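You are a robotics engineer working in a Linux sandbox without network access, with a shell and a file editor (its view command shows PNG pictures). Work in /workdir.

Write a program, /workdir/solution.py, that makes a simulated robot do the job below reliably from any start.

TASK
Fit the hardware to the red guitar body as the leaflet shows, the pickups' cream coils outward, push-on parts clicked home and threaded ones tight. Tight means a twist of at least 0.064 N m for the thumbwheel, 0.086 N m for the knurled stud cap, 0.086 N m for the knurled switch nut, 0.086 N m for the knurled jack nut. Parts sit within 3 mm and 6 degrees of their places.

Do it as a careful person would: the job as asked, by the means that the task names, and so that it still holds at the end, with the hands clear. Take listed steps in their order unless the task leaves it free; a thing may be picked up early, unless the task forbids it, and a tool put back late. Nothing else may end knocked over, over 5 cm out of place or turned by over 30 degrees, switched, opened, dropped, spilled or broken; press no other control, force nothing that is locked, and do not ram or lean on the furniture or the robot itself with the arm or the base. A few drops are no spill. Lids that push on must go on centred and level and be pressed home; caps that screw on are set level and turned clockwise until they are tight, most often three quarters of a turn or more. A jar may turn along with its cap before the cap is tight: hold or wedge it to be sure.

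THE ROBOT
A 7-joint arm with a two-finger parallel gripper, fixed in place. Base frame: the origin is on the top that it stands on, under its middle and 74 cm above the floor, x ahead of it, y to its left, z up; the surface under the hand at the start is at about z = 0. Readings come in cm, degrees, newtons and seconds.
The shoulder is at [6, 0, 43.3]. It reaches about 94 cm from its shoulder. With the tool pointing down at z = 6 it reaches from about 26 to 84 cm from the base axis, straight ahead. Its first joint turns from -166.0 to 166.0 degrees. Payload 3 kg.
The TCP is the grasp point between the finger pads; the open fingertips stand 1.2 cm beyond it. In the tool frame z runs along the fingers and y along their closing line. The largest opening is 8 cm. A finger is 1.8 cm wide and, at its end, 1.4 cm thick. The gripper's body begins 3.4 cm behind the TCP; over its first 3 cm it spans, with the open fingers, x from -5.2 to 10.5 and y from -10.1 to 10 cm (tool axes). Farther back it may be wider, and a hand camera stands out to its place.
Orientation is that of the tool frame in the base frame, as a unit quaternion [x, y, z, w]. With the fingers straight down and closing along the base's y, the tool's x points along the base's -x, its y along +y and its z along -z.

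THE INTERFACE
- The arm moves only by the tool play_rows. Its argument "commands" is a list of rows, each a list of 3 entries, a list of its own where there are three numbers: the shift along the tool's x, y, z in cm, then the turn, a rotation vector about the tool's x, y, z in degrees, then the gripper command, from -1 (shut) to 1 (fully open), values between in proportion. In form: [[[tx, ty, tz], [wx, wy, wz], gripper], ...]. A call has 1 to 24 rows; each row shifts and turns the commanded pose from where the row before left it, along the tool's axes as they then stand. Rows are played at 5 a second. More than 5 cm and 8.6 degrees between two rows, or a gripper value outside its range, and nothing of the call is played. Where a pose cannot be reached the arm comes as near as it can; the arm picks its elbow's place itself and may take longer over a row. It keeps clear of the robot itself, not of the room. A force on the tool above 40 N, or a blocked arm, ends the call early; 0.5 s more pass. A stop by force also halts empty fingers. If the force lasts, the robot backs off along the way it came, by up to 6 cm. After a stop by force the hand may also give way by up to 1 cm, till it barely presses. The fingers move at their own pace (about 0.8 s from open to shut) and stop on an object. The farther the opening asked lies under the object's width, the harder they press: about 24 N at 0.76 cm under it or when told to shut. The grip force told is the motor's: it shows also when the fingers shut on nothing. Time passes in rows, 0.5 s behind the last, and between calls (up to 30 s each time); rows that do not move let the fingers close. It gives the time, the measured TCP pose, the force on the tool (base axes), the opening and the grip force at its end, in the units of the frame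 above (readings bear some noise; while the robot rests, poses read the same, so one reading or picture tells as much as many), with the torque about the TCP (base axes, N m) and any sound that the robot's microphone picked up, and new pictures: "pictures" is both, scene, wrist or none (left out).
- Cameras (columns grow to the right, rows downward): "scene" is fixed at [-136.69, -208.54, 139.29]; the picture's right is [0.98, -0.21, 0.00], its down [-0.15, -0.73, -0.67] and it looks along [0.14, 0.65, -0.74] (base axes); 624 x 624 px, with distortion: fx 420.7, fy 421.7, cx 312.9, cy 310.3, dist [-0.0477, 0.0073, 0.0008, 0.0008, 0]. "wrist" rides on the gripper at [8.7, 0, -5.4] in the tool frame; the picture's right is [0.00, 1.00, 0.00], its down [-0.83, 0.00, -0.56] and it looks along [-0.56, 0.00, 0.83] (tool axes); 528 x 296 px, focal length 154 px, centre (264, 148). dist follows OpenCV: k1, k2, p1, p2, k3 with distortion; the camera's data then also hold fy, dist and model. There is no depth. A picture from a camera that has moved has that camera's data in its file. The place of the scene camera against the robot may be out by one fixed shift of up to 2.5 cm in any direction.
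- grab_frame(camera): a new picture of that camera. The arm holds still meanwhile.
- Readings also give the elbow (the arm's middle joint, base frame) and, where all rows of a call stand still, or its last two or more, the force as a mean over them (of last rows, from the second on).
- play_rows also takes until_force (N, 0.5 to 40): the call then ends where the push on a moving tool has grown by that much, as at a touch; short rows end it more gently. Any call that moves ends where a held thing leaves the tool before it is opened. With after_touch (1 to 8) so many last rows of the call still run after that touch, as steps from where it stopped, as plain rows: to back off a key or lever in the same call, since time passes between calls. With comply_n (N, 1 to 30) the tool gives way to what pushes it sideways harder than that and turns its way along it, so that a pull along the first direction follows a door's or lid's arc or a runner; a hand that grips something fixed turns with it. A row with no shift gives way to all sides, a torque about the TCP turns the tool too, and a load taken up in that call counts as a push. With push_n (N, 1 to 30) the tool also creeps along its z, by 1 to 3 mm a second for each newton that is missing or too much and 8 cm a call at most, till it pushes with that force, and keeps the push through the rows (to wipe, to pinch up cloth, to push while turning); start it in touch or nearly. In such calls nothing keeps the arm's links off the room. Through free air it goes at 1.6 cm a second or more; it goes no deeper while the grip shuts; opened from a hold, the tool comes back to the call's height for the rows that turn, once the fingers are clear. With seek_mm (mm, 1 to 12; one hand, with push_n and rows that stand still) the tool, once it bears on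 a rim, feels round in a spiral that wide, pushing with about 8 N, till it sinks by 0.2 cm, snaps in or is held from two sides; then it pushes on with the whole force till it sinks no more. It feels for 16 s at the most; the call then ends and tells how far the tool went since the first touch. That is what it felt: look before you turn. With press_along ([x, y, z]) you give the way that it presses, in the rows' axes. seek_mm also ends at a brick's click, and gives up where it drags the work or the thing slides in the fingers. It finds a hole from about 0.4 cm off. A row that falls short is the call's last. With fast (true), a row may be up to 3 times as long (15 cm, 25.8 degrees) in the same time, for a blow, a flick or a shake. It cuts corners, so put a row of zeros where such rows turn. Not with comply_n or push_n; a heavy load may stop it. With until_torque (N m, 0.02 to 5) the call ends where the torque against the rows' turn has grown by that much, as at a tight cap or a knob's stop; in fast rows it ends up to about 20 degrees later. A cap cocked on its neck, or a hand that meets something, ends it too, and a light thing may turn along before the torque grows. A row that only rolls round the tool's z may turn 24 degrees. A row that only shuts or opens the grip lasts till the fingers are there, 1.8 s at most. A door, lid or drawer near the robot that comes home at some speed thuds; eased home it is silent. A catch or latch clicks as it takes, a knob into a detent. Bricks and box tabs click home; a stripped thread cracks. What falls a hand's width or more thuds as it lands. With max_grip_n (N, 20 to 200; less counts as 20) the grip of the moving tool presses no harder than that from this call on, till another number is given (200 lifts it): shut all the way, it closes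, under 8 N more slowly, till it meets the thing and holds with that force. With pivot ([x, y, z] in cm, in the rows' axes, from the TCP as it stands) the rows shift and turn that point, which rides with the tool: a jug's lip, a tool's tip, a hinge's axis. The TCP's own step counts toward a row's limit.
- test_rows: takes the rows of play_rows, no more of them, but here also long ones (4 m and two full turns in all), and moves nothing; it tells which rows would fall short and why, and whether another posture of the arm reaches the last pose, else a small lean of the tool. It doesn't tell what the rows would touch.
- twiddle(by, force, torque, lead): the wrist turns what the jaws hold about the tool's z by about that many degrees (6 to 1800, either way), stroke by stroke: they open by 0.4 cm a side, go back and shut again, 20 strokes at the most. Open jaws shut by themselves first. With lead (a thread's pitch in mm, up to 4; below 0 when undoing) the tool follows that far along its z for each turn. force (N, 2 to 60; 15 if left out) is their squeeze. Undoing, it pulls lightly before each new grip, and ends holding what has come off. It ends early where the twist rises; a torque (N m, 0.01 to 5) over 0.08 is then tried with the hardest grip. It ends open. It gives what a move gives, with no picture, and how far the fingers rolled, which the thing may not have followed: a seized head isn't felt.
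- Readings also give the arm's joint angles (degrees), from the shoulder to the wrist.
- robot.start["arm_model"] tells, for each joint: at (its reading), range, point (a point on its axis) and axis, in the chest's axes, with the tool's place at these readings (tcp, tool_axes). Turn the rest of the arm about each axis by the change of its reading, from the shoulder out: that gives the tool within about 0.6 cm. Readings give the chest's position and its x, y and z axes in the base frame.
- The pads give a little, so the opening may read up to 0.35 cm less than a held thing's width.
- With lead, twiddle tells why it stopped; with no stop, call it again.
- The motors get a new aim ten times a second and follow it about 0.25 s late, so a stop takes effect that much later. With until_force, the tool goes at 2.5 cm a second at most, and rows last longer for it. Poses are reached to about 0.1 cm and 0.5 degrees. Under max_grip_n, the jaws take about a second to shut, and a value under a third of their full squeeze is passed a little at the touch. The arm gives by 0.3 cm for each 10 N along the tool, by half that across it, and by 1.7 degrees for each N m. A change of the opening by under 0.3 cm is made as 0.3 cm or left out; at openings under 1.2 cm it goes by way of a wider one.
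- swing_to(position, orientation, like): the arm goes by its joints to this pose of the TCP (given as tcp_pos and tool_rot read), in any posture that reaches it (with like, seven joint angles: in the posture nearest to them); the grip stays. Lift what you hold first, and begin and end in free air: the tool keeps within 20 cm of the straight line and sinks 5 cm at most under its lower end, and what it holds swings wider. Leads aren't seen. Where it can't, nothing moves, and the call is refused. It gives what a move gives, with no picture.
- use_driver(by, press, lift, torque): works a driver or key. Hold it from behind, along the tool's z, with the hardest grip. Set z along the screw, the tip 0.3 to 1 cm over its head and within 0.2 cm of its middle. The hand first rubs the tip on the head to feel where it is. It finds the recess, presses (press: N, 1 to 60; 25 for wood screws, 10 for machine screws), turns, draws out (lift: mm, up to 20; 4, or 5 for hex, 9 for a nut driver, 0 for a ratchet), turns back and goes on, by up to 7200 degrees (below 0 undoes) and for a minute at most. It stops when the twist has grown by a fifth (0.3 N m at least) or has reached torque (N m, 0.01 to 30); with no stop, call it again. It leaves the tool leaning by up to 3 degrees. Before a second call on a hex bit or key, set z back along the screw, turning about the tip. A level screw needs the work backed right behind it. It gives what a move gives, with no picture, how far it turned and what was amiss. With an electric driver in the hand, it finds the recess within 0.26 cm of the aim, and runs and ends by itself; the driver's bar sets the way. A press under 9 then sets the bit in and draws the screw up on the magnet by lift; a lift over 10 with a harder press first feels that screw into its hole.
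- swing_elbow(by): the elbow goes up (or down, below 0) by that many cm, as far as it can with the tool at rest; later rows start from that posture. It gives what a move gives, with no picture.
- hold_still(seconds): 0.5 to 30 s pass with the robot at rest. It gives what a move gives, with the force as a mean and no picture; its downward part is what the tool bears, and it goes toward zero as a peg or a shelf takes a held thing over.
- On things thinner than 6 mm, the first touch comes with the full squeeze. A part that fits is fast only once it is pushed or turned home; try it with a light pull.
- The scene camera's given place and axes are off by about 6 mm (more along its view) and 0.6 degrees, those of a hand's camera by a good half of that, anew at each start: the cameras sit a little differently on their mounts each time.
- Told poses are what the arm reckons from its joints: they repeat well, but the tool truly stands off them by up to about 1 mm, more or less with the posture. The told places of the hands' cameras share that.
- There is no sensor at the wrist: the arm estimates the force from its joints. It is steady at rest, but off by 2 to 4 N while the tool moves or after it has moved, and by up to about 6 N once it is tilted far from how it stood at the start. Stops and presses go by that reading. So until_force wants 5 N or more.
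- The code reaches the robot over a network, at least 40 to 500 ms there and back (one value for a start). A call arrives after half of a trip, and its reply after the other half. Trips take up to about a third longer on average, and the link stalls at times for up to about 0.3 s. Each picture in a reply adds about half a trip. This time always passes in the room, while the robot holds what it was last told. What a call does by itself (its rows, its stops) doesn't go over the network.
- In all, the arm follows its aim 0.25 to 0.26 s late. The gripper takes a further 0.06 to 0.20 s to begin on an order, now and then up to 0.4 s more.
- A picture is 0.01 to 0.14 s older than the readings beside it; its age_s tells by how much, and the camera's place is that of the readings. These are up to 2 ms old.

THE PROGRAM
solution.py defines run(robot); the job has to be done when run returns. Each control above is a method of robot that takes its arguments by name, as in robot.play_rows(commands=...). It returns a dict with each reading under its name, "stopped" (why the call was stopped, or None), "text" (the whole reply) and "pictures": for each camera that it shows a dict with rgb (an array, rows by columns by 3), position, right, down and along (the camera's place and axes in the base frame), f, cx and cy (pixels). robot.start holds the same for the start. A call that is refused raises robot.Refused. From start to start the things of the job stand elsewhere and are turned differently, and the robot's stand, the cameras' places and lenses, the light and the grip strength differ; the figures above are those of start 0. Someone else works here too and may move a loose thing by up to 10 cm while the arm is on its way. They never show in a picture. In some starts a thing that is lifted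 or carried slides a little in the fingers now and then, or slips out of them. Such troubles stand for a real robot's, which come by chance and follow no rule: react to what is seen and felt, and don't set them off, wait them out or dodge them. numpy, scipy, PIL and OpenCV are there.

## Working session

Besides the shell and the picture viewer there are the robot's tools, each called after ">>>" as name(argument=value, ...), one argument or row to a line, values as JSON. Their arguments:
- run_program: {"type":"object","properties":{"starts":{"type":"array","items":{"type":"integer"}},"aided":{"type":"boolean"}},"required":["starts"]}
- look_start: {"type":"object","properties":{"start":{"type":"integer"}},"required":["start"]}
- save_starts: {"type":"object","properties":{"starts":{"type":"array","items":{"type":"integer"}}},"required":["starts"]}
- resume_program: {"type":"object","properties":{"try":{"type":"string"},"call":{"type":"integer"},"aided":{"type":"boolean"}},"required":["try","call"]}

Start 0 reads:
clock: 0.0
tcp_pos: [48.49, 12.66, 30.85]
tool_rot: [0.001, 1.0, 0.0, 0.0]
force: [0.0, 0.0, 0.0]
moment: [0.0, 0.0, 0.0]
width: 8.0
grasp_force: 0.1
joint angles: [14.2, -6.7, 2.4, 146.7, 0.5, 40.0, 16.3]
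elbow: [10.29, 1.39, 75.68]
chest position: [-0.01, -0.0, 43.3]
chest axes: [[1.0, 0.0, 0.0], [0.0, 1.0, 0.0], [0.0, 0.0, 1.0]]
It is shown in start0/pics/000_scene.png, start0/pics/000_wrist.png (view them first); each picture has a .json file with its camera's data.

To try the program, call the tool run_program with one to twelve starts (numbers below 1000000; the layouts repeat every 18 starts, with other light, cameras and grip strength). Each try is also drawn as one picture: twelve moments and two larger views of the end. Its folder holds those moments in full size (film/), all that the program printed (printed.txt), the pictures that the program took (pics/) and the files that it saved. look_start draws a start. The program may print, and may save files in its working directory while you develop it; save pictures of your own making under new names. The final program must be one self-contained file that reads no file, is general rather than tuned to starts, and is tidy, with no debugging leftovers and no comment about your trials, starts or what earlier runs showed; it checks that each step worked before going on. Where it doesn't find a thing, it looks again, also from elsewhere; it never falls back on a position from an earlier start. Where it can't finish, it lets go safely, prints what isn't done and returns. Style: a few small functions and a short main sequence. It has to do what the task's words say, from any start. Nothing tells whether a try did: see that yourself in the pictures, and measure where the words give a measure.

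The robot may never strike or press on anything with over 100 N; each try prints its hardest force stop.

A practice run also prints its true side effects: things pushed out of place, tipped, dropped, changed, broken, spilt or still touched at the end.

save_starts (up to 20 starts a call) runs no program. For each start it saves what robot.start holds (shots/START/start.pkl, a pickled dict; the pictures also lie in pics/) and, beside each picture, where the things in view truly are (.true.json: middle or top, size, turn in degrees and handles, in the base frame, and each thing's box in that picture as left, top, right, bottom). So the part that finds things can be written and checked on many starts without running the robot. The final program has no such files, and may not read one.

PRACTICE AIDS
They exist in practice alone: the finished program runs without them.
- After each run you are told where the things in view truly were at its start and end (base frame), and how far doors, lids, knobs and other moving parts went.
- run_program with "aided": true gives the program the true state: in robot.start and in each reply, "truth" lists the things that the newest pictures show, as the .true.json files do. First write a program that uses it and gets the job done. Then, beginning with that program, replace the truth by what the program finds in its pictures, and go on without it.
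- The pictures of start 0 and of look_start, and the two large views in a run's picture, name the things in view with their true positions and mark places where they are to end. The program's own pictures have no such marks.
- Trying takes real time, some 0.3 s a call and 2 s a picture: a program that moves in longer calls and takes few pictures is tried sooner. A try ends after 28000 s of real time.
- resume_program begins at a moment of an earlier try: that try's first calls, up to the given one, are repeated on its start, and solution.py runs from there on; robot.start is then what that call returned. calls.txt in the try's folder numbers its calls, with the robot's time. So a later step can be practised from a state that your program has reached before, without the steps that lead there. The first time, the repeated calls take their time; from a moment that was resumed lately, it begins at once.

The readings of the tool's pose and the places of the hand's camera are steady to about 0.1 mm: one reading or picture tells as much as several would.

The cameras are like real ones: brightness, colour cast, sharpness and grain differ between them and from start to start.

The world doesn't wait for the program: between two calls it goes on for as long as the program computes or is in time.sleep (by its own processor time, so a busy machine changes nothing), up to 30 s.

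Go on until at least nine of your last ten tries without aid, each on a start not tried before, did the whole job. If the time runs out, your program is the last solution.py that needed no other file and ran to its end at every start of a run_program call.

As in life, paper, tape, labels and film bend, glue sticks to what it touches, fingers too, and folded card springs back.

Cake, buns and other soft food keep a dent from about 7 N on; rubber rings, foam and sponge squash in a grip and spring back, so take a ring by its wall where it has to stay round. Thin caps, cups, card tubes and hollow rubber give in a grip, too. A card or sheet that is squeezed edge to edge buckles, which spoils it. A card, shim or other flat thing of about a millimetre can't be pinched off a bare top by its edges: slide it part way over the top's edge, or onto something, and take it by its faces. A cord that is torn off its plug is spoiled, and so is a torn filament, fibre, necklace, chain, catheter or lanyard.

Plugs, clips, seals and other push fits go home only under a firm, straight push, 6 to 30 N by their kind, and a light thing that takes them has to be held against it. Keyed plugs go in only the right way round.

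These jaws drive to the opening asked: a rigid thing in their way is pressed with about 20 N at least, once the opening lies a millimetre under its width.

```bash
cd /workdir; ls -laR . | head -50; cat start0/pics/*.json; nproc; free -g; python3 -V; pip list 2>/dev/null | head -50
```

```text
.:
total 16
drwxr-xr-x  4 agent agent 4096 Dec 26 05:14 .
drwxr-xr-x 22 root  root  4096 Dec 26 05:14 ..
drwxr-xr-x  2 agent agent 4096 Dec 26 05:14 pics
drwxr-xr-x  3 agent agent 4096 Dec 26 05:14 start0

./pics:
total 8
drwxr-xr-x 2 agent agent 4096 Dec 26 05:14 .
drwxr-xr-x 4 agent agent 4096 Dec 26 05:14 ..

./start0:
total 12
drwxr-xr-x 3 agent agent 4096 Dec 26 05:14 .
drwxr-xr-x 4 agent agent 4096 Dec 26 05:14 ..
drwxr-xr-x 2 agent agent 4096 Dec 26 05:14 pics

./start0/pics:
total 816
drwxr-xr-x 2 agent agent   4096 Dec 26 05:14 .
drwxr-xr-x 3 agent agent   4096 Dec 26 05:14 ..
-rw-r--r-- 1 agent agent    277 Jan  1  1970 000_scene.json
-rw-r--r-- 1 agent agent 598389 Jan  1  1970 000_scene.png
-rw-r--r-- 1 agent agent    193 Jan  1  1970 000_wrist.json
-rw-r--r-- 1 agent agent 216164 Jan  1  1970 000_wrist.png
{"position": [-136.69, -208.54, 139.29], "right": [0.9786, -0.2057, 0.0], "down": [-0.1531, -0.7282, -0.668], "along": [0.1374, 0.6537, -0.7441], "f": 420.7, "cx": 312.9, "cy": 310.3, "fy": 421.7, "dist": [-0.0477, 0.0073, 0.0008, 0.0008, 0], "model": "radial", "age_s": 0.035}{"position": [39.85, 12.66, 36.19], "right": [-0.0001, 1.0, 0.0007], "down": [0.8268, -0.0003, 0.5625], "along": [0.5625, 0.0006, -0.8268], "f": 154.4, "cx": 264.0, "cy": 148.0, "age_s": 0.044}2
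               total        used        free      shared  buff/cache   available
Mem:               3           0           3           0           0           3
Swap:              0           0           0
Python 3.13.15
```

View /workdir/start0/pics/000_scene.png

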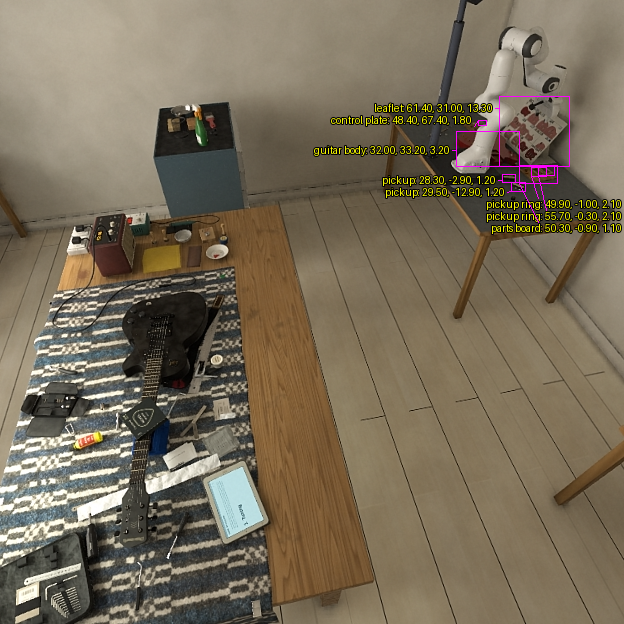

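View /workdir/start0/pics/000_wrist.png

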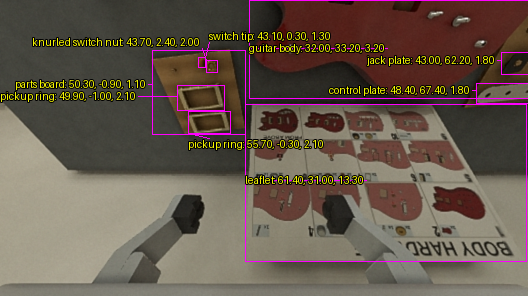

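>>> save_starts(
  starts=[0,1,2,3,4,5,6,7,8,9,10,11,12,13,14,15,16,17],
)

```text
shots/0: start.pkl, pics/000_scene.true.json, pics/000_wrist.true.json
shots/1: start.pkl, pics/000_scene.true.json, pics/000_wrist.true.json
shots/2: start.pkl, pics/000_scene.true.json, pics/000_wrist.true.json
shots/3: start.pkl, pics/000_scene.true.json, pics/000_wrist.true.json
shots/4: start.pkl, pics/000_scene.true.json, pics/000_wrist.true.json
shots/5: start.pkl, pics/000_scene.true.json, pics/000_wrist.true.json
shots/6: start.pkl, pics/000_scene.true.json, pics/000_wrist.true.json
shots/7: start.pkl, pics/000_scene.true.json, pics/000_wrist.true.json
shots/8: start.pkl, pics/000_scene.true.json, pics/000_wrist.true.json
shots/9: start.pkl, pics/000_scene.true.json, pics/000_wrist.true.json
shots/10: start.pkl, pics/000_scene.true.json, pics/000_wrist.true.json
shots/11: start.pkl, pics/000_scene.true.json, pics/000_wrist.true.json
shots/12: start.pkl, pics/000_scene.true.json, pics/000_wrist.true.json
shots/13: start.pkl, pics/000_scene.true.json, pics/000_wrist.true.json
shots/14: start.pkl, pics/000_scene.true.json, pics/000_wrist.true.json
shots/15: start.pkl, pics/000_scene.true.json, pics/000_wrist.true.json
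shots/16: start.pkl, pics/000_scene.true.json, pics/000_wrist.true.json
shots/17: start.pkl, pics/000_scene.true.json, pics/000_wrist.true.json
```

>>> look_start(
  start=1,
)

```text
clock: 0.0
tcp_pos: [46.18, -18.51, 29.56]
tool_rot: [0.0, 1.0, 0.0, 0.0]
force: [0.0, 0.0, 0.0]
moment: [0.0, 0.0, 0.0]
width: 7.99
grasp_force: 0.1
joint angles: [-23.5, -5.2, -1.3, 147.3, -0.2, 37.9, -24.6]
elbow: [10.82, -2.3, 75.5]
chest position: [-0.01, -0.0, 43.31]
chest axes: [[1.0, 0.0004, 0.0], [-0.0004, 1.0, 0.0], [0.0, 0.0, 1.0]]
pictures: runs/002_start1/pics/000_scene.png, runs/002_start1/pics/000_wrist.png
```

View /workdir/runs/002_start1/pics/000_scene.png

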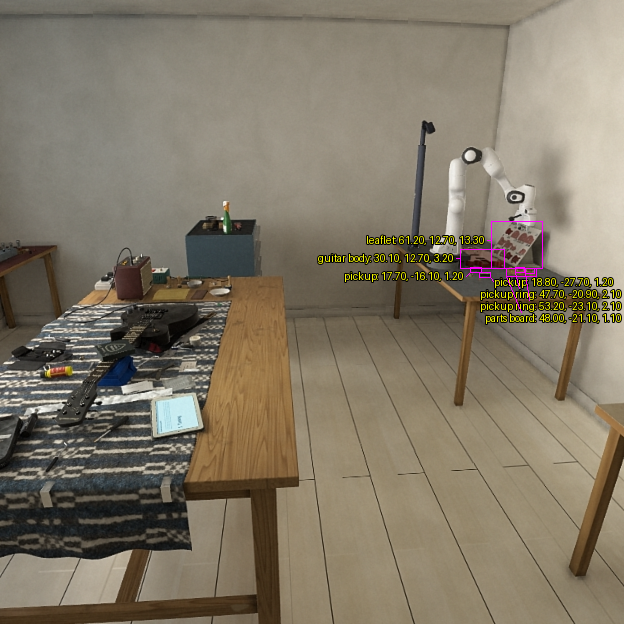

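View /workdir/runs/002_start1/pics/000_wrist.png

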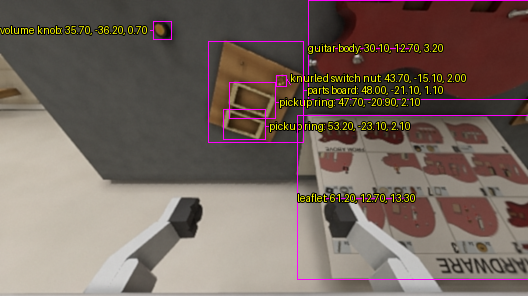

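```bash
cd /workdir; python3 -c "
import json,pickle
for s in range(18):
    d=pickle.load(open(f'shots/{s}/start.pkl','rb'))
    print('==',s,d['tcp_pos'],d['tool_rot'],d['chest position'],d['pictures']['wrist']['f'],d['pictures']['scene']['position'],[k for k in d['pictures']['wrist']])
    seen={}
    for c in ['scene','wrist']:
        for t in json.load(open(f'shots/{s}/pics/000_{c}.true.json'))['things']:
            seen[(t['name'],tuple(t['centre']))]=t
    for k,t in sorted(seen.items()):
        print('  ',t['name'],t['centre'],t['size'],t['yaw'],t['tilt'],t['foot_top_z'],{a:b for a,b in t.items() if a not in ('name','centre','size','yaw','tilt','foot_top_z','box')} or '')
"
```

```text
== 0 [48.49, 12.66, 30.85] [0.001, 1.0, 0.0, 0.0] [-0.01, -0.0, 43.3] 154.4 [-136.69 -208.54  139.29] ['position', 'right', 'down', 'along', 'f', 'cx', 'cy', 'age_s', 'rgb']
   control plate [48.4, 67.4, 1.8] [15.8, 3.4, 0.2] -83.0 0 [1.7, 1.9] 
   guitar body [32.0, 33.2, 3.2] [43.0, 32.5, 6.3] -95.0 0 [0.0, 6.3] 
   jack plate [43.0, 62.2, 1.8] [3.6, 3.6, 0.2] -83.0 0 [1.7, 1.9] 
   knurled switch nut [43.7, 2.4, 2.0] [2.0, 2.0, 0.6] -84.0 0 [1.7, 2.3] 
   leaflet [61.4, 31.0, 13.3] [42.0, 19.3, 26.5] -90.0 0 [0.0, 26.5] 
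   parts board [50.3, -0.9, 1.1] [16.0, 17.0, 2.1] -84.0 0 [0.0, 2.1] 
   pickup [28.3, -2.9, 1.2] [3.8, 6.9, 2.3] -110.0 0 [0.0, 2.3] 
   pickup [29.5, -12.9, 1.2] [3.8, 6.9, 2.3] -145.0 0 [0.0, 2.3] 
   pickup ring [49.9, -1.0, 2.1] [4.6, 8.9, 0.7] 6.0 0 [1.7, 2.4] 
   pickup ring [55.7, -0.3, 2.1] [4.6, 8.9, 0.7] 6.0 0 [1.7, 2.4] 
   switch tip [43.1, 0.3, 1.3] [1.0, 1.0, 1.7] -149.0 85 [0.6, 1.9] 
== 1 [46.18, -18.51, 29.56] [0.0, 1.0, 0.0, 0.0] [-0.01, -0.0, 43.31] 154.4 [-119.27 -299.96   80.4 ] ['position', 'right', 'down', 'along', 'f', 'cx', 'cy', 'age_s', 'rgb']
   guitar body [30.1, 12.7, 3.2] [43.0, 32.5, 6.3] -91.0 0 [0.0, 6.3] 
   knurled switch nut [43.7, -15.1, 2.0] [2.0, 2.0, 0.6] -111.0 0 [1.7, 2.3] 
   leaflet [61.2, 12.7, 13.3] [42.0, 19.3, 26.5] -91.0 0 [0.0, 26.5] 
   parts board [48.0, -21.1, 1.1] [16.0, 17.0, 2.1] -111.0 0 [0.0, 2.1] 
   pickup [17.7, -16.1, 1.2] [3.8, 6.9, 2.3] 57.0 0 [0.0, 2.3] 
   pickup [18.8, -27.7, 1.2] [3.8, 6.9, 2.3] -92.0 0 [0.0, 2.3] 
   pickup ring [47.7, -20.9, 2.1] [4.6, 8.9, 0.7] -21.0 0 [1.7, 2.4] 
   pickup ring [53.2, -23.1, 2.1] [4.6, 8.9, 0.7] -21.0 0 [1.7, 2.4] 
   volume knob [35.7, -36.2, 0.7] [2.4, 2.4, 1.4] 58.0 0 [0.0, 1.5] 
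== 2 [43.99, 5.26, 33.72] [0.0, 1.0, 0.0, 0.0] [-0.0, -0.0, 43.29] 154.4 [-156.61 -204.79  148.93] ['position', 'right', 'down', 'along', 'f', 'cx', 'cy', 'age_s', 'rgb']
   control plate [39.2, 45.0, 1.8] [15.8, 3.4, 0.2] -90.0 0 [1.7, 1.9] 
   guitar body [30.7, 10.5, 3.2] [43.0, 32.5, 6.3] -90.0 0 [0.0, 6.3] 
   jack plate [33.2, 40.5, 1.8] [3.6, 3.6, 0.2] -90.0 0 [1.7, 1.9] 
   knurled stud cap [47.8, 44.9, 0.6] [1.6, 1.6, 1.2] 101.0 0 [0.0, 1.3] 
   knurled switch nut [31.8, -19.5, 2.0] [2.0, 2.0, 0.6] -90.0 0 [1.7, 2.3] 
   leaflet [61.2, 12.2, 13.3] [42.0, 19.3, 26.5] -92.0 0 [0.0, 26.5] 
   parts board [38.0, -23.5, 1.1] [16.0, 17.0, 2.1] -90.0 0 [0.0, 2.1] 
   pickup [36.0, -40.4, 1.2] [3.8, 6.9, 2.3] 64.0 0 [0.0, 2.3] 
   pickup [53.9, -18.3, 1.2] [3.8, 6.9, 2.3] 176.0 0 [0.0, 2.3] 
   pickup ring [37.6, -23.5, 2.1] [4.6, 8.9, 0.7] 0.0 0 [1.7, 2.4] 
   pickup ring [43.5, -23.5, 2.1] [4.6, 8.9, 0.7] 0.0 0 [1.7, 2.4] 
   switch disc [33.2, 48.5, 1.8] [3.4, 3.4, 0.2] -90.0 0 [1.7, 1.9] 
   tailpiece [36.8, 60.8, 0.7] [10.0, 1.7, 1.4] 21.0 0 [0.0, 1.4] 
== 3 [48.51, -0.14, 27.3] [0.0, 1.0, 0.0, 0.0] [-0.01, 0.01, 43.27] 154.4 [-114.53 -345.99  124.87] ['position', 'right', 'down', 'along', 'f', 'cx', 'cy', 'age_s', 'rgb']
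   control plate [50.5, 37.0, 1.8] [15.8, 3.4, 0.2] -91.0 0 [1.7, 1.9] 
   guitar body [29.8, -0.1, 3.2] [43.0, 32.5, 6.3] -93.0 0 [0.0, 6.3] 
   jack plate [44.4, 32.7, 1.8] [3.6, 3.6, 0.2] -91.0 0 [1.7, 1.9] 
   knurled jack nut [38.9, 32.3, 2.0] [1.7, 1.7, 0.6] -91.0 0 [1.7, 2.3] 
   leaflet [59.3, -9.5, 13.3] [42.0, 19.3, 26.5] -88.0 0 [0.0, 26.5] 
   parts board [38.0, -33.5, 1.1] [16.0, 17.0, 2.1] -90.0 0 [0.0, 2.1] 
   pickup [-1.7, -28.6, 1.2] [3.8, 6.9, 2.3] 41.0 0 [0.0, 2.3] 
   pickup [23.5, -36.2, 1.2] [3.8, 6.9, 2.3] 91.0 0 [0.0, 2.3] 
   pickup ring [37.6, -33.5, 2.1] [4.6, 8.9, 0.7] 0.0 0 [1.7, 2.4] 
   pickup ring [43.5, -33.5, 2.1] [4.6, 8.9, 0.7] 0.0 0 [1.7, 2.4] 
   switch disc [44.6, 40.7, 1.8] [3.4, 3.4, 0.2] -91.0 0 [1.7, 1.9] 
   thumbwheel [39.0, 37.3, 1.9] [1.8, 1.8, 0.4] -91.0 0 [1.7, 2.1] 
   thumbwheel [39.1, 42.3, 1.9] [1.8, 1.8, 0.4] -91.0 0 [1.7, 2.1] 
== 4 [48.42, -2.27, 31.82] [-0.001, 1.0, 0.0, 0.0] [-0.01, -0.0, 43.32] 154.4 [ -88.13 -250.    129.16] ['position', 'right', 'down', 'along', 'f', 'cx', 'cy', 'age_s', 'rgb']
   control plate [47.2, 40.3, 1.8] [15.8, 3.4, 0.2] -103.0 0 [1.7, 1.9] 
   guitar body [30.1, 7.3, 3.2] [43.0, 32.5, 6.3] -85.0 0 [0.0, 6.3] 
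   jack plate [40.3, 37.3, 1.8] [3.6, 3.6, 0.2] -103.0 0 [1.7, 1.9] 
   knurled jack nut [34.8, 38.1, 2.0] [1.7, 1.7, 0.6] -103.0 0 [1.7, 2.3] 
   leaflet [60.6, 4.3, 13.3] [42.0, 19.3, 26.5] -92.0 0 [0.0, 26.5] 
   parts board [38.4, -31.9, 1.1] [16.0, 17.0, 2.1] -71.0 0 [0.0, 2.1] 
   pickup [6.6, -36.0, 1.2] [3.8, 6.9, 2.3] -71.0 0 [0.0, 2.3] 
   pickup [31.8, -47.6, 1.2] [3.8, 6.9, 2.3] -179.0 0 [0.0, 2.3] 
   pickup ring [38.0, -32.1, 2.1] [4.6, 8.9, 0.7] 19.0 0 [1.7, 2.4] 
   pickup ring [43.6, -30.1, 2.1] [4.6, 8.9, 0.7] 19.0 0 [1.7, 2.4] 
   switch disc [42.1, 45.1, 1.8] [3.4, 3.4, 0.2] -103.0 0 [1.7, 1.9] 
   thumbwheel [36.0, 43.0, 1.9] [1.8, 1.8, 0.4] -103.0 0 [1.7, 2.1] 
== 5 [54.22, 3.96, 34.28] [-0.002, 1.0, -0.001, 0.0] [-0.01, -0.02, 43.3] 154.4 [ -97.41 -308.66   92.7 ] ['position', 'right', 'down', 'along', 'f', 'cx', 'cy', 'age_s', 'rgb']
   control plate [45.7, 40.0, 1.8] [15.8, 3.4, 0.2] -91.0 0 [1.7, 1.9] 
   guitar body [30.1, 2.3, 3.2] [43.0, 32.5, 6.3] -87.0 0 [0.0, 6.3] 
   jack plate [39.6, 35.6, 1.8] [3.6, 3.6, 0.2] -91.0 0 [1.7, 1.9] 
   leaflet [59.7, -5.8, 13.3] [42.0, 19.3, 26.5] -90.0 0 [0.0, 26.5] 
   pickup [22.7, -35.4, 1.2] [3.8, 6.9, 2.3] 136.0 0 [0.0, 2.3] 
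   pickup [57.6, -35.3, 1.2] [3.8, 6.9, 2.3] 57.0 0 [0.0, 2.3] 
   pickup ring [37.8, -33.3, 2.1] [4.6, 8.9, 0.7] 1.0 0 [1.7, 2.4] 
   pickup ring [43.7, -33.2, 2.1] [4.6, 8.9, 0.7] 1.0 0 [1.7, 2.4] 
   switch disc [39.7, 43.6, 1.8] [3.4, 3.4, 0.2] -91.0 0 [1.7, 1.9] 
== 6 [46.59, -29.53, 26.53] [-0.001, 1.0, -0.001, 0.0] [-0.0, -0.02, 43.31] 154.4 [-197.99 -280.52  106.4 ] ['position', 'right', 'down', 'along', 'f', 'cx', 'cy', 'age_s', 'rgb']
   control plate [52.1, 25.6, 1.8] [15.8, 3.4, 0.2] -90.0 0 [1.7, 1.9] 
   guitar body [32.3, -8.4, 3.2] [43.0, 32.5, 6.3] -91.0 0 [0.0, 6.3] 
   jack plate [46.1, 21.1, 1.8] [3.6, 3.6, 0.2] -90.0 0 [1.7, 1.9] 
   knurled switch nut [37.2, -41.8, 2.0] [2.0, 2.0, 0.6] -85.0 0 [1.7, 2.3] 
   leaflet [60.6, -8.8, 13.3] [42.0, 19.3, 26.5] -90.0 0 [0.0, 26.5] 
   parts board [43.8, -45.2, 1.1] [16.0, 17.0, 2.1] -85.0 0 [0.0, 2.1] 
   pickup [20.8, -36.4, 1.2] [3.8, 6.9, 2.3] -92.0 0 [0.0, 2.3] 
   pickup [22.3, -48.1, 1.2] [3.8, 6.9, 2.3] -111.0 0 [0.0, 2.3] 
   pickup ring [43.4, -45.2, 2.1] [4.6, 8.9, 0.7] 5.0 0 [1.7, 2.4] 
   pickup ring [49.3, -44.7, 2.1] [4.6, 8.9, 0.7] 5.0 0 [1.7, 2.4] 
   switch tip [41.2, -54.5, 0.5] [1.0, 1.0, 1.7] -3.0 85 [-0.3, 1.2] 
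== 7 [47.08, 30.38, 31.26] [0.0, 1.0, 0.0, 0.0] [-0.01, 0.0, 43.3] 154.4 [-373.3    14.75   71.14] ['position', 'right', 'down', 'along', 'f', 'cx', 'cy', 'age_s', 'rgb']
   control plate [76.1, 1.4, 1.8] [15.8, 3.4, 0.2] -157.0 0 [1.7, 1.9] 
   guitar body [37.7, -7.5, 3.2] [43.0, 32.5, 6.3] -135.0 0 [0.0, 6.3] 
   jack plate [69.7, 5.2, 1.8] [3.6, 3.6, 0.2] -157.0 0 [1.7, 1.9] 
   knurled stud cap [40.3, 28.2, 0.6] [1.6, 1.6, 1.2] 109.0 0 [0.0, 1.3] 
   knurled stud cap [66.0, 19.7, 0.6] [1.6, 1.6, 1.2] 123.0 0 [0.0, 1.3] 
   pickup [-1.0, -24.0, 1.2] [3.8, 6.9, 2.3] -127.0 0 [0.0, 2.3] 
   pickup [7.2, -46.9, 1.2] [3.8, 6.9, 2.3] -155.0 0 [0.0, 2.3] 
   pickup ring [24.5, -45.2, 2.1] [4.6, 8.9, 0.7] -40.0 0 [1.7, 2.4] 
   pickup ring [29.0, -49.0, 2.1] [4.6, 8.9, 0.7] -40.0 0 [1.7, 2.4] 
   saddle bridge [63.5, 27.3, 0.7] [8.6, 1.2, 1.3] -22.0 0 [0.0, 1.3] 
   switch disc [77.0, 8.3, 1.8] [3.4, 3.4, 0.2] -157.0 0 [1.7, 1.9] 
   tailpiece [49.9, 26.0, 0.7] [10.0, 1.7, 1.4] 128.0 0 [0.0, 1.4] 
   tone knob [-9.8, -22.4, 0.7] [2.4, 2.4, 1.4] -145.0 0 [0.0, 1.5] 
   tone knob [1.7, -40.7, 0.7] [2.4, 2.4, 1.4] -176.0 0 [0.0, 1.5] 
   volume knob [4.3, -16.5, 0.7] [2.4, 2.4, 1.4] -172.0 0 [0.0, 1.5] 
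== 8 [51.17, 22.72, 35.72] [0.0, 1.0, 0.0, 0.0] [-0.0, 0.01, 43.31] 154.4 [-316.18 -142.18  126.18] ['position', 'right', 'down', 'along', 'f', 'cx', 'cy', 'age_s', 'rgb']
   control plate [62.9, 1.4, 1.8] [15.8, 3.4, 0.2] -135.0 0 [1.7, 1.9] 
   guitar body [30.2, -15.2, 3.2] [43.0, 32.5, 6.3] -137.0 0 [0.0, 6.3] 
   jack plate [55.5, 2.5, 1.8] [3.6, 3.6, 0.2] -135.0 0 [1.7, 1.9] 
   knurled jack nut [51.3, 6.0, 2.0] [1.7, 1.7, 0.6] -135.0 0 [1.7, 2.3] 
   knurled stud cap [44.1, 22.6, 0.6] [1.6, 1.6, 1.2] -19.0 0 [0.0, 1.3] 
   parts board [59.0, 5.3, 1.1] [16.0, 17.0, 2.1] -135.0 0 [0.0, 2.1] 
   pickup [-5.0, -47.8, 1.2] [3.8, 6.9, 2.3] -153.0 0 [0.0, 2.3] 
   pickup [5.8, -33.2, 1.2] [3.8, 6.9, 2.3] -45.0 0 [0.0, 2.3] 
   pickup ring [11.0, -45.2, 2.1] [4.6, 8.9, 0.7] -47.0 0 [1.7, 2.4] 
   pickup ring [15.0, -49.5, 2.1] [4.6, 8.9, 0.7] -47.0 0 [1.7, 2.4] 
   saddle bridge [62.1, 24.1, 0.7] [8.6, 1.2, 1.3] -73.0 0 [0.0, 1.3] 
   switch disc [61.2, 8.1, 1.8] [3.4, 3.4, 0.2] -135.0 0 [1.7, 1.9] 
   tailpiece [45.5, 15.0, 0.7] [10.0, 1.7, 1.4] 83.0 0 [0.0, 1.4] 
   thumbwheel [54.8, 9.5, 1.9] [1.8, 1.8, 0.4] -135.0 0 [1.7, 2.1] 
   thumbwheel [58.3, 13.1, 1.9] [1.8, 1.8, 0.4] -135.0 0 [1.7, 2.1] 
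== 9 [12.31, 49.27, 27.73] [0.0, 1.0, 0.0, 0.0] [0.01, -0.02, 43.3] 154.4 [-299.63 -275.15  142.13] ['position', 'right', 'down', 'along', 'f', 'cx', 'cy', 'age_s', 'rgb']
   control plate [44.2, 57.1, 1.8] [15.8, 3.4, 0.2] -64.0 0 [1.7, 1.9] 
   guitar body [31.0, 18.4, 3.2] [43.0, 32.5, 6.3] -92.0 0 [0.0, 6.3] 
   jack plate [40.8, 50.4, 1.8] [3.6, 3.6, 0.2] -64.0 0 [1.7, 1.9] 
   knurled stud cap [6.9, 54.5, 0.6] [1.6, 1.6, 1.2] 66.0 0 [0.0, 1.3] 
   knurled stud cap [14.3, 66.5, 0.6] [1.6, 1.6, 1.2] -154.0 0 [0.0, 1.3] 
   knurled switch nut [31.4, -17.2, 2.0] [2.0, 2.0, 0.6] -89.0 0 [1.7, 2.3] 
   parts board [39.3, 54.6, 1.1] [16.0, 17.0, 2.1] -64.0 0 [0.0, 2.1] 
   pickup [17.2, -10.8, 1.2] [3.8, 6.9, 2.3] -95.0 0 [0.0, 2.3] 
   pickup [23.5, -18.3, 1.2] [3.8, 6.9, 2.3] -87.0 0 [0.0, 2.3] 
   pickup ring [37.2, -21.1, 2.1] [4.6, 8.9, 0.7] 1.0 0 [1.7, 2.4] 
   pickup ring [43.1, -21.1, 2.1] [4.6, 8.9, 0.7] 1.0 0 [1.7, 2.4] 
   saddle bridge [8.9, 61.8, 0.7] [8.6, 1.2, 1.3] 75.0 0 [0.0, 1.3] 
   switch disc [37.3, 57.5, 1.8] [3.4, 3.4, 0.2] -64.0 0 [1.7, 1.9] 
   tailpiece [17.6, 49.0, 0.7] [10.0, 1.7, 1.4] 18.0 0 [0.0, 1.4] 
   tone knob [26.7, -8.3, 0.7] [2.4, 2.4, 1.4] -114.0 0 [0.0, 1.5] 
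== 10 [29.49, 45.55, 29.42] [-0.001, 1.0, 0.0, 0.001] [0.01, 0.0, 43.33] 154.4 [ 39.25 -47.95  52.89] ['position', 'right', 'down', 'along', 'f', 'cx', 'cy', 'age_s', 'rgb']
   control plate [41.2, 42.9, 1.8] [15.8, 3.4, 0.2] -89.0 0 [1.7, 1.9] 
   guitar body [31.0, 11.0, 3.2] [43.0, 32.5, 6.3] -90.0 0 [0.0, 6.3] 
   jack plate [35.3, 38.2, 1.8] [3.6, 3.6, 0.2] -89.0 0 [1.7, 1.9] 
   pickup [16.3, -40.8, 1.2] [3.8, 6.9, 2.3] 38.0 0 [0.0, 2.3] 
   pickup [30.7, -17.6, 1.2] [3.8, 6.9, 2.3] -171.0 0 [0.0, 2.3] 
   pickup ring [43.0, -26.7, 2.1] [4.6, 8.9, 0.7] 1.0 0 [1.7, 2.4] 
   pickup ring [48.9, -26.6, 2.1] [4.6, 8.9, 0.7] 1.0 0 [1.7, 2.4] 
   saddle bridge [13.4, 53.3, 0.7] [8.6, 1.2, 1.3] 61.0 0 [0.0, 1.3] 
   switch disc [35.1, 46.2, 1.8] [3.4, 3.4, 0.2] -89.0 0 [1.7, 1.9] 
   tailpiece [19.9, 40.9, 0.7] [10.0, 1.7, 1.4] 124.0 0 [0.0, 1.4] 
   thumbwheel [29.6, 47.6, 1.9] [1.8, 1.8, 0.4] -89.0 0 [1.7, 2.1] 
   thumbwheel [29.7, 42.6, 1.9] [1.8, 1.8, 0.4] -89.0 0 [1.7, 2.1] 
   tone knob [14.2, -18.9, 0.7] [2.4, 2.4, 1.4] -139.0 0 [0.0, 1.5] 
   tone knob [28.0, -30.5, 0.7] [2.4, 2.4, 1.4] 55.0 0 [0.0, 1.5] 
   volume knob [0.8, -20.5, 0.7] [2.4, 2.4, 1.4] -13.0 0 [0.0, 1.5] 
   volume knob [20.5, -14.6, 0.7] [2.4, 2.4, 1.4] -23.0 0 [0.0, 1.5] 
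== 11 [47.75, -8.46, 35.65] [0.0, 1.0, 0.0, 0.0] [-0.01, 0.01, 43.28] 154.4 [ 22.07 -62.48  53.28] ['position', 'right', 'down', 'along', 'f', 'cx', 'cy', 'age_s', 'rgb']
   control plate [44.7, 53.8, 1.8] [15.8, 3.4, 0.2] -102.0 0 [1.7, 1.9] 
   guitar body [33.2, 15.8, 3.2] [43.0, 32.5, 6.3] -91.0 0 [0.0, 6.3] 
   jack plate [37.9, 50.6, 1.8] [3.6, 3.6, 0.2] -102.0 0 [1.7, 1.9] 
   knurled switch nut [39.8, -12.3, 2.0] [2.0, 2.0, 0.6] -94.0 0 [1.7, 2.3] 
   parts board [45.7, -16.7, 1.1] [16.0, 17.0, 2.1] -94.0 0 [0.0, 2.1] 
   pickup [24.2, -23.5, 1.2] [3.8, 6.9, 2.3] -140.0 0 [0.0, 2.3] 
   pickup [38.5, -32.4, 1.2] [3.8, 6.9, 2.3] 46.0 0 [0.0, 2.3] 
   pickup ring [45.3, -16.7, 2.1] [4.6, 8.9, 0.7] -4.0 0 [1.7, 2.4] 
   pickup ring [51.2, -17.2, 2.1] [4.6, 8.9, 0.7] -4.0 0 [1.7, 2.4] 
   saddle bridge [22.3, 62.3, 0.7] [8.6, 1.2, 1.3] -164.0 0 [0.0, 1.3] 
   switch tip [12.2, -20.9, 0.5] [1.0, 1.0, 1.7] 108.0 85 [-0.2, 1.1] 
   tailpiece [12.5, 56.4, 0.7] [10.0, 1.7, 1.4] -179.0 0 [0.0, 1.4] 
   tone knob [5.2, -19.7, 0.7] [2.4, 2.4, 1.4] -42.0 0 [0.0, 1.5] 
   tone knob [7.0, -32.2, 0.7] [2.4, 2.4, 1.4] -61.0 0 [0.0, 1.5] 
   volume knob [19.6, -9.8, 0.7] [2.4, 2.4, 1.4] -27.0 0 [0.0, 1.5] 
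   volume knob [28.8, -35.8, 0.7] [2.4, 2.4, 1.4] -165.0 0 [0.0, 1.5] 
== 12 [22.31, 40.19, 28.21] [0.0, 1.0, -0.001, -0.001] [-0.01, -0.01, 43.31] 154.4 [-220.9  -206.76  156.37] ['position', 'right', 'down', 'along', 'f', 'cx', 'cy', 'age_s', 'rgb']
   control plate [43.4, 50.1, 1.8] [15.8, 3.4, 0.2] -79.0 0 [1.7, 1.9] 
   guitar body [32.4, 12.6, 3.2] [43.0, 32.5, 6.3] -94.0 0 [0.0, 6.3] 
   jack plate [38.4, 44.5, 1.8] [3.6, 3.6, 0.2] -79.0 0 [1.7, 1.9] 
   knurled jack nut [33.1, 42.9, 2.0] [1.7, 1.7, 0.6] -79.0 0 [1.7, 2.3] 
   knurled stud cap [13.6, 38.1, 0.6] [1.6, 1.6, 1.2] -133.0 0 [0.0, 1.3] 
   knurled stud cap [15.1, 45.2, 0.6] [1.6, 1.6, 1.2] -165.0 0 [0.0, 1.3] 
   knurled switch nut [38.5, -18.3, 2.0] [2.0, 2.0, 0.6] -102.0 0 [1.7, 2.3] 
   pickup [20.2, -38.3, 1.2] [3.8, 6.9, 2.3] 177.0 0 [0.0, 2.3] 
   pickup [24.9, -24.5, 1.2] [3.8, 6.9, 2.3] -88.0 0 [0.0, 2.3] 
   pickup ring [43.4, -23.4, 2.1] [4.6, 8.9, 0.7] -12.0 0 [1.7, 2.4] 
   pickup ring [49.1, -24.7, 2.1] [4.6, 8.9, 0.7] -12.0 0 [1.7, 2.4] 
   saddle bridge [21.9, 53.1, 0.7] [8.6, 1.2, 1.3] 13.0 0 [0.0, 1.3] 
   switch disc [36.8, 52.3, 1.8] [3.4, 3.4, 0.2] -79.0 0 [1.7, 1.9] 
   tailpiece [6.8, 32.7, 0.7] [10.0, 1.7, 1.4] 46.0 0 [0.0, 1.4] 
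   thumbwheel [31.1, 52.7, 1.9] [1.8, 1.8, 0.4] -79.0 0 [1.7, 2.1] 
   thumbwheel [32.1, 47.8, 1.9] [1.8, 1.8, 0.4] -79.0 0 [1.7, 2.1] 
== 13 [28.24, 39.49, 32.32] [0.0, 1.0, 0.0, 0.0] [-0.0, -0.01, 43.32] 154.4 [-201.11   78.83  102.8 ] ['position', 'right', 'down', 'along', 'f', 'cx', 'cy', 'age_s', 'rgb']
   control plate [40.7, 49.9, 1.8] [15.8, 3.4, 0.2] -98.0 0 [1.7, 1.9] 
   guitar body [31.2, 11.9, 3.2] [43.0, 32.5, 6.3] -90.0 0 [0.0, 6.3] 
   jack plate [34.2, 46.3, 1.8] [3.6, 3.6, 0.2] -98.0 0 [1.7, 1.9] 
   knurled jack nut [28.6, 46.5, 2.0] [1.7, 1.7, 0.6] -98.0 0 [1.7, 2.3] 
   knurled stud cap [13.9, 44.3, 0.6] [1.6, 1.6, 1.2] 124.0 0 [0.0, 1.3] 
   knurled stud cap [39.9, 37.3, 0.6] [1.6, 1.6, 1.2] -15.0 0 [0.0, 1.3] 
   knurled switch nut [30.1, -16.6, 2.0] [2.0, 2.0, 0.6] -93.0 0 [1.7, 2.3] 
   pickup [17.6, -26.7, 1.2] [3.8, 6.9, 2.3] -71.0 0 [0.0, 2.3] 
   pickup [29.1, -37.9, 1.2] [3.8, 6.9, 2.3] -155.0 0 [0.0, 2.3] 
   pickup ring [35.7, -20.9, 2.1] [4.6, 8.9, 0.7] -3.0 0 [1.7, 2.4] 
   pickup ring [41.6, -21.3, 2.1] [4.6, 8.9, 0.7] -3.0 0 [1.7, 2.4] 
   saddle bridge [-0.8, 36.2, 0.7] [8.6, 1.2, 1.3] 47.0 0 [0.0, 1.3] 
   switch disc [35.3, 54.2, 1.8] [3.4, 3.4, 0.2] -98.0 0 [1.7, 1.9] 
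   tailpiece [19.8, 44.2, 0.7] [10.0, 1.7, 1.4] -101.0 0 [0.0, 1.4] 
   thumbwheel [29.4, 51.5, 1.9] [1.8, 1.8, 0.4] -98.0 0 [1.7, 2.1] 
   thumbwheel [30.1, 56.4, 1.9] [1.8, 1.8, 0.4] -98.0 0 [1.7, 2.1] 
== 14 [45.47, 32.69, 30.98] [0.0, 1.0, 0.0, 0.0] [0.01, 0.01, 43.3] 154.4 [-303.15   -8.09  144.02] ['position', 'right', 'down', 'along', 'f', 'cx', 'cy', 'age_s', 'rgb']
   control plate [70.0, 8.5, 1.8] [15.8, 3.4, 0.2] -135.0 0 [1.7, 1.9] 
   guitar body [39.1, -5.6, 3.2] [43.0, 32.5, 6.3] -133.0 0 [0.0, 6.3] 
   jack plate [62.6, 9.5, 1.8] [3.6, 3.6, 0.2] -135.0 0 [1.7, 1.9] 
   knurled jack nut [58.3, 13.1, 2.0] [1.7, 1.7, 0.6] -135.0 0 [1.7, 2.3] 
   knurled stud cap [43.7, 37.3, 0.6] [1.6, 1.6, 1.2] 21.0 0 [0.0, 1.3] 
   knurled stud cap [49.5, 28.7, 0.6] [1.6, 1.6, 1.2] -33.0 0 [0.0, 1.3] 
   parts board [66.1, 12.4, 1.1] [16.0, 17.0, 2.1] -135.0 0 [0.0, 2.1] 
   pickup [-10.9, -16.3, 1.2] [3.8, 6.9, 2.3] -44.0 0 [0.0, 2.3] 
   pickup [6.1, -18.3, 1.2] [3.8, 6.9, 2.3] 144.0 0 [0.0, 2.3] 
   pickup ring [21.1, -32.7, 2.1] [4.6, 8.9, 0.7] -47.0 0 [1.7, 2.4] 
   pickup ring [25.1, -37.0, 2.1] [4.6, 8.9, 0.7] -47.0 0 [1.7, 2.4] 
   saddle bridge [40.3, 27.9, 0.7] [8.6, 1.2, 1.3] -15.0 0 [0.0, 1.3] 
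   switch disc [68.2, 15.2, 1.8] [3.4, 3.4, 0.2] -135.0 0 [1.7, 1.9] 
   tailpiece [59.6, 27.0, 0.7] [10.0, 1.7, 1.4] 169.0 0 [0.0, 1.4] 
== 15 [47.88, -7.76, 31.16] [0.001, 1.0, 0.0, 0.001] [0.02, 0.01, 43.29] 154.4 [ -84.78 -280.41   63.87] ['position', 'right', 'down', 'along', 'f', 'cx', 'cy', 'age_s', 'rgb']
   control plate [43.5, 45.5, 1.8] [15.8, 3.4, 0.2] -90.0 0 [1.7, 1.9] 
   guitar body [32.7, 9.7, 3.2] [43.0, 32.5, 6.3] -87.0 0 [0.0, 6.3] 
   jack plate [37.5, 41.0, 1.8] [3.6, 3.6, 0.2] -90.0 0 [1.7, 1.9] 
   knurled stud cap [57.1, 49.8, 0.6] [1.6, 1.6, 1.2] 73.0 0 [0.0, 1.3] 
   knurled switch nut [33.7, -22.3, 2.0] [2.0, 2.0, 0.6] -101.0 0 [1.7, 2.3] 
   leaflet [61.9, 17.9, 13.3] [42.0, 19.3, 26.5] -89.0 0 [0.0, 26.5] 
   parts board [39.0, -27.4, 1.1] [16.0, 17.0, 2.1] -101.0 0 [0.0, 2.1] 
   pickup [17.1, -18.1, 1.2] [3.8, 6.9, 2.3] -63.0 0 [0.0, 2.3] 
   pickup [22.4, -27.6, 1.2] [3.8, 6.9, 2.3] -79.0 0 [0.0, 2.3] 
   pickup ring [38.6, -27.3, 2.1] [4.6, 8.9, 0.7] -11.0 0 [1.7, 2.4] 
   pickup ring [44.4, -28.5, 2.1] [4.6, 8.9, 0.7] -11.0 0 [1.7, 2.4] 
== 16 [49.31, -6.05, 31.5] [-0.001, 1.0, 0.0, 0.0] [0.0, -0.01, 43.3] 154.4 [-151.17 -292.74  109.19] ['position', 'right', 'down', 'along', 'f', 'cx', 'cy', 'age_s', 'rgb']
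   control plate [44.5, 24.2, 1.8] [15.8, 3.4, 0.2] -94.0 0 [1.7, 1.9] 
   guitar body [31.0, -9.0, 3.2] [43.0, 32.5, 6.3] -90.0 0 [0.0, 6.3] 
   jack plate [38.1, 20.2, 1.8] [3.6, 3.6, 0.2] -94.0 0 [1.7, 1.9] 
   knurled switch nut [35.3, -39.9, 2.0] [2.0, 2.0, 0.6] -77.0 0 [1.7, 2.3] 
   leaflet [60.3, -1.5, 13.3] [42.0, 19.3, 26.5] -88.0 0 [0.0, 26.5] 
   parts board [39.0, 24.6, 1.1] [16.0, 17.0, 2.1] -94.0 0 [0.0, 2.1] 
   pickup [15.7, -37.4, 1.2] [3.8, 6.9, 2.3] -97.0 0 [0.0, 2.3] 
   pickup [24.7, -61.7, 1.2] [3.8, 6.9, 2.3] -9.0 0 [0.0, 2.3] 
   pickup ring [41.9, -42.5, 2.1] [4.6, 8.9, 0.7] 13.0 0 [1.7, 2.4] 
   pickup ring [47.6, -41.2, 2.1] [4.6, 8.9, 0.7] 13.0 0 [1.7, 2.4] 
   switch disc [38.7, 28.2, 1.8] [3.4, 3.4, 0.2] -94.0 0 [1.7, 1.9] 
== 17 [49.38, 25.9, 28.96] [0.0, 1.0, 0.0, 0.0] [0.01, 0.0, 43.31] 154.4 [ 39.16 -62.68  69.21] ['position', 'right', 'down', 'along', 'f', 'cx', 'cy', 'age_s', 'rgb']
   control plate [45.6, 59.7, 1.8] [15.8, 3.4, 0.2] -84.0 0 [1.7, 1.9] 
   guitar body [29.6, 21.2, 3.2] [43.0, 32.5, 6.3] -93.0 0 [0.0, 6.3] 
   jack plate [40.0, 54.6, 1.8] [3.6, 3.6, 0.2] -84.0 0 [1.7, 1.9] 
   knurled switch nut [32.9, -9.6, 2.0] [2.0, 2.0, 0.6] -93.0 0 [1.7, 2.3] 
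   pickup [16.8, -6.6, 1.2] [3.8, 6.9, 2.3] -96.0 0 [0.0, 2.3] 
   pickup [23.2, -14.6, 1.2] [3.8, 6.9, 2.3] -105.0 0 [0.0, 2.3] 
   pickup ring [38.5, -13.9, 2.1] [4.6, 8.9, 0.7] -3.0 0 [1.7, 2.4] 
   pickup ring [44.4, -14.2, 2.1] [4.6, 8.9, 0.7] -3.0 0 [1.7, 2.4] 
   saddle bridge [21.8, 50.3, 0.7] [8.6, 1.2, 1.3] -150.0 0 [0.0, 1.3] 
   switch disc [39.2, 62.6, 1.8] [3.4, 3.4, 0.2] -84.0 0 [1.7, 1.9] 
   switch tip [36.6, -29.9, 0.5] [1.0, 1.0, 1.7] -56.0 85 [-0.2, 1.1] 
   tailpiece [20.9, 68.6, 0.7] [10.0, 1.7, 1.4] -41.0 0 [0.0, 1.4] 
   tone knob [1.4, -21.2, 0.7] [2.4, 2.4, 1.4] -128.0 0 [0.0, 1.5] 
   tone knob [32.9, -27.4, 0.7] [2.4, 2.4, 1.4] 166.0 0 [0.0, 1.5] 
   volume knob [15.1, -13.8, 0.7] [2.4, 2.4, 1.4] 100.0 0 [0.0, 1.5] 
   volume knob [22.1, -31.3, 0.7] [2.4, 2.4, 1.4] -40.0 0 [0.0, 1.5] 
```

```bash
cd /workdir; python3 -c "
import pickle,numpy as np,cv2
ims=[pickle.load(open(f'shots/{s}/start.pkl','rb'))['pictures']['wrist']['rgb'] for s in range(18)]
m=np.vstack([np.hstack(ims[i*3:i*3+3]) for i in range(6)])
cv2.imwrite('pics/m.png',m[:,:,::-1])
"
```

```text
(no output)
```

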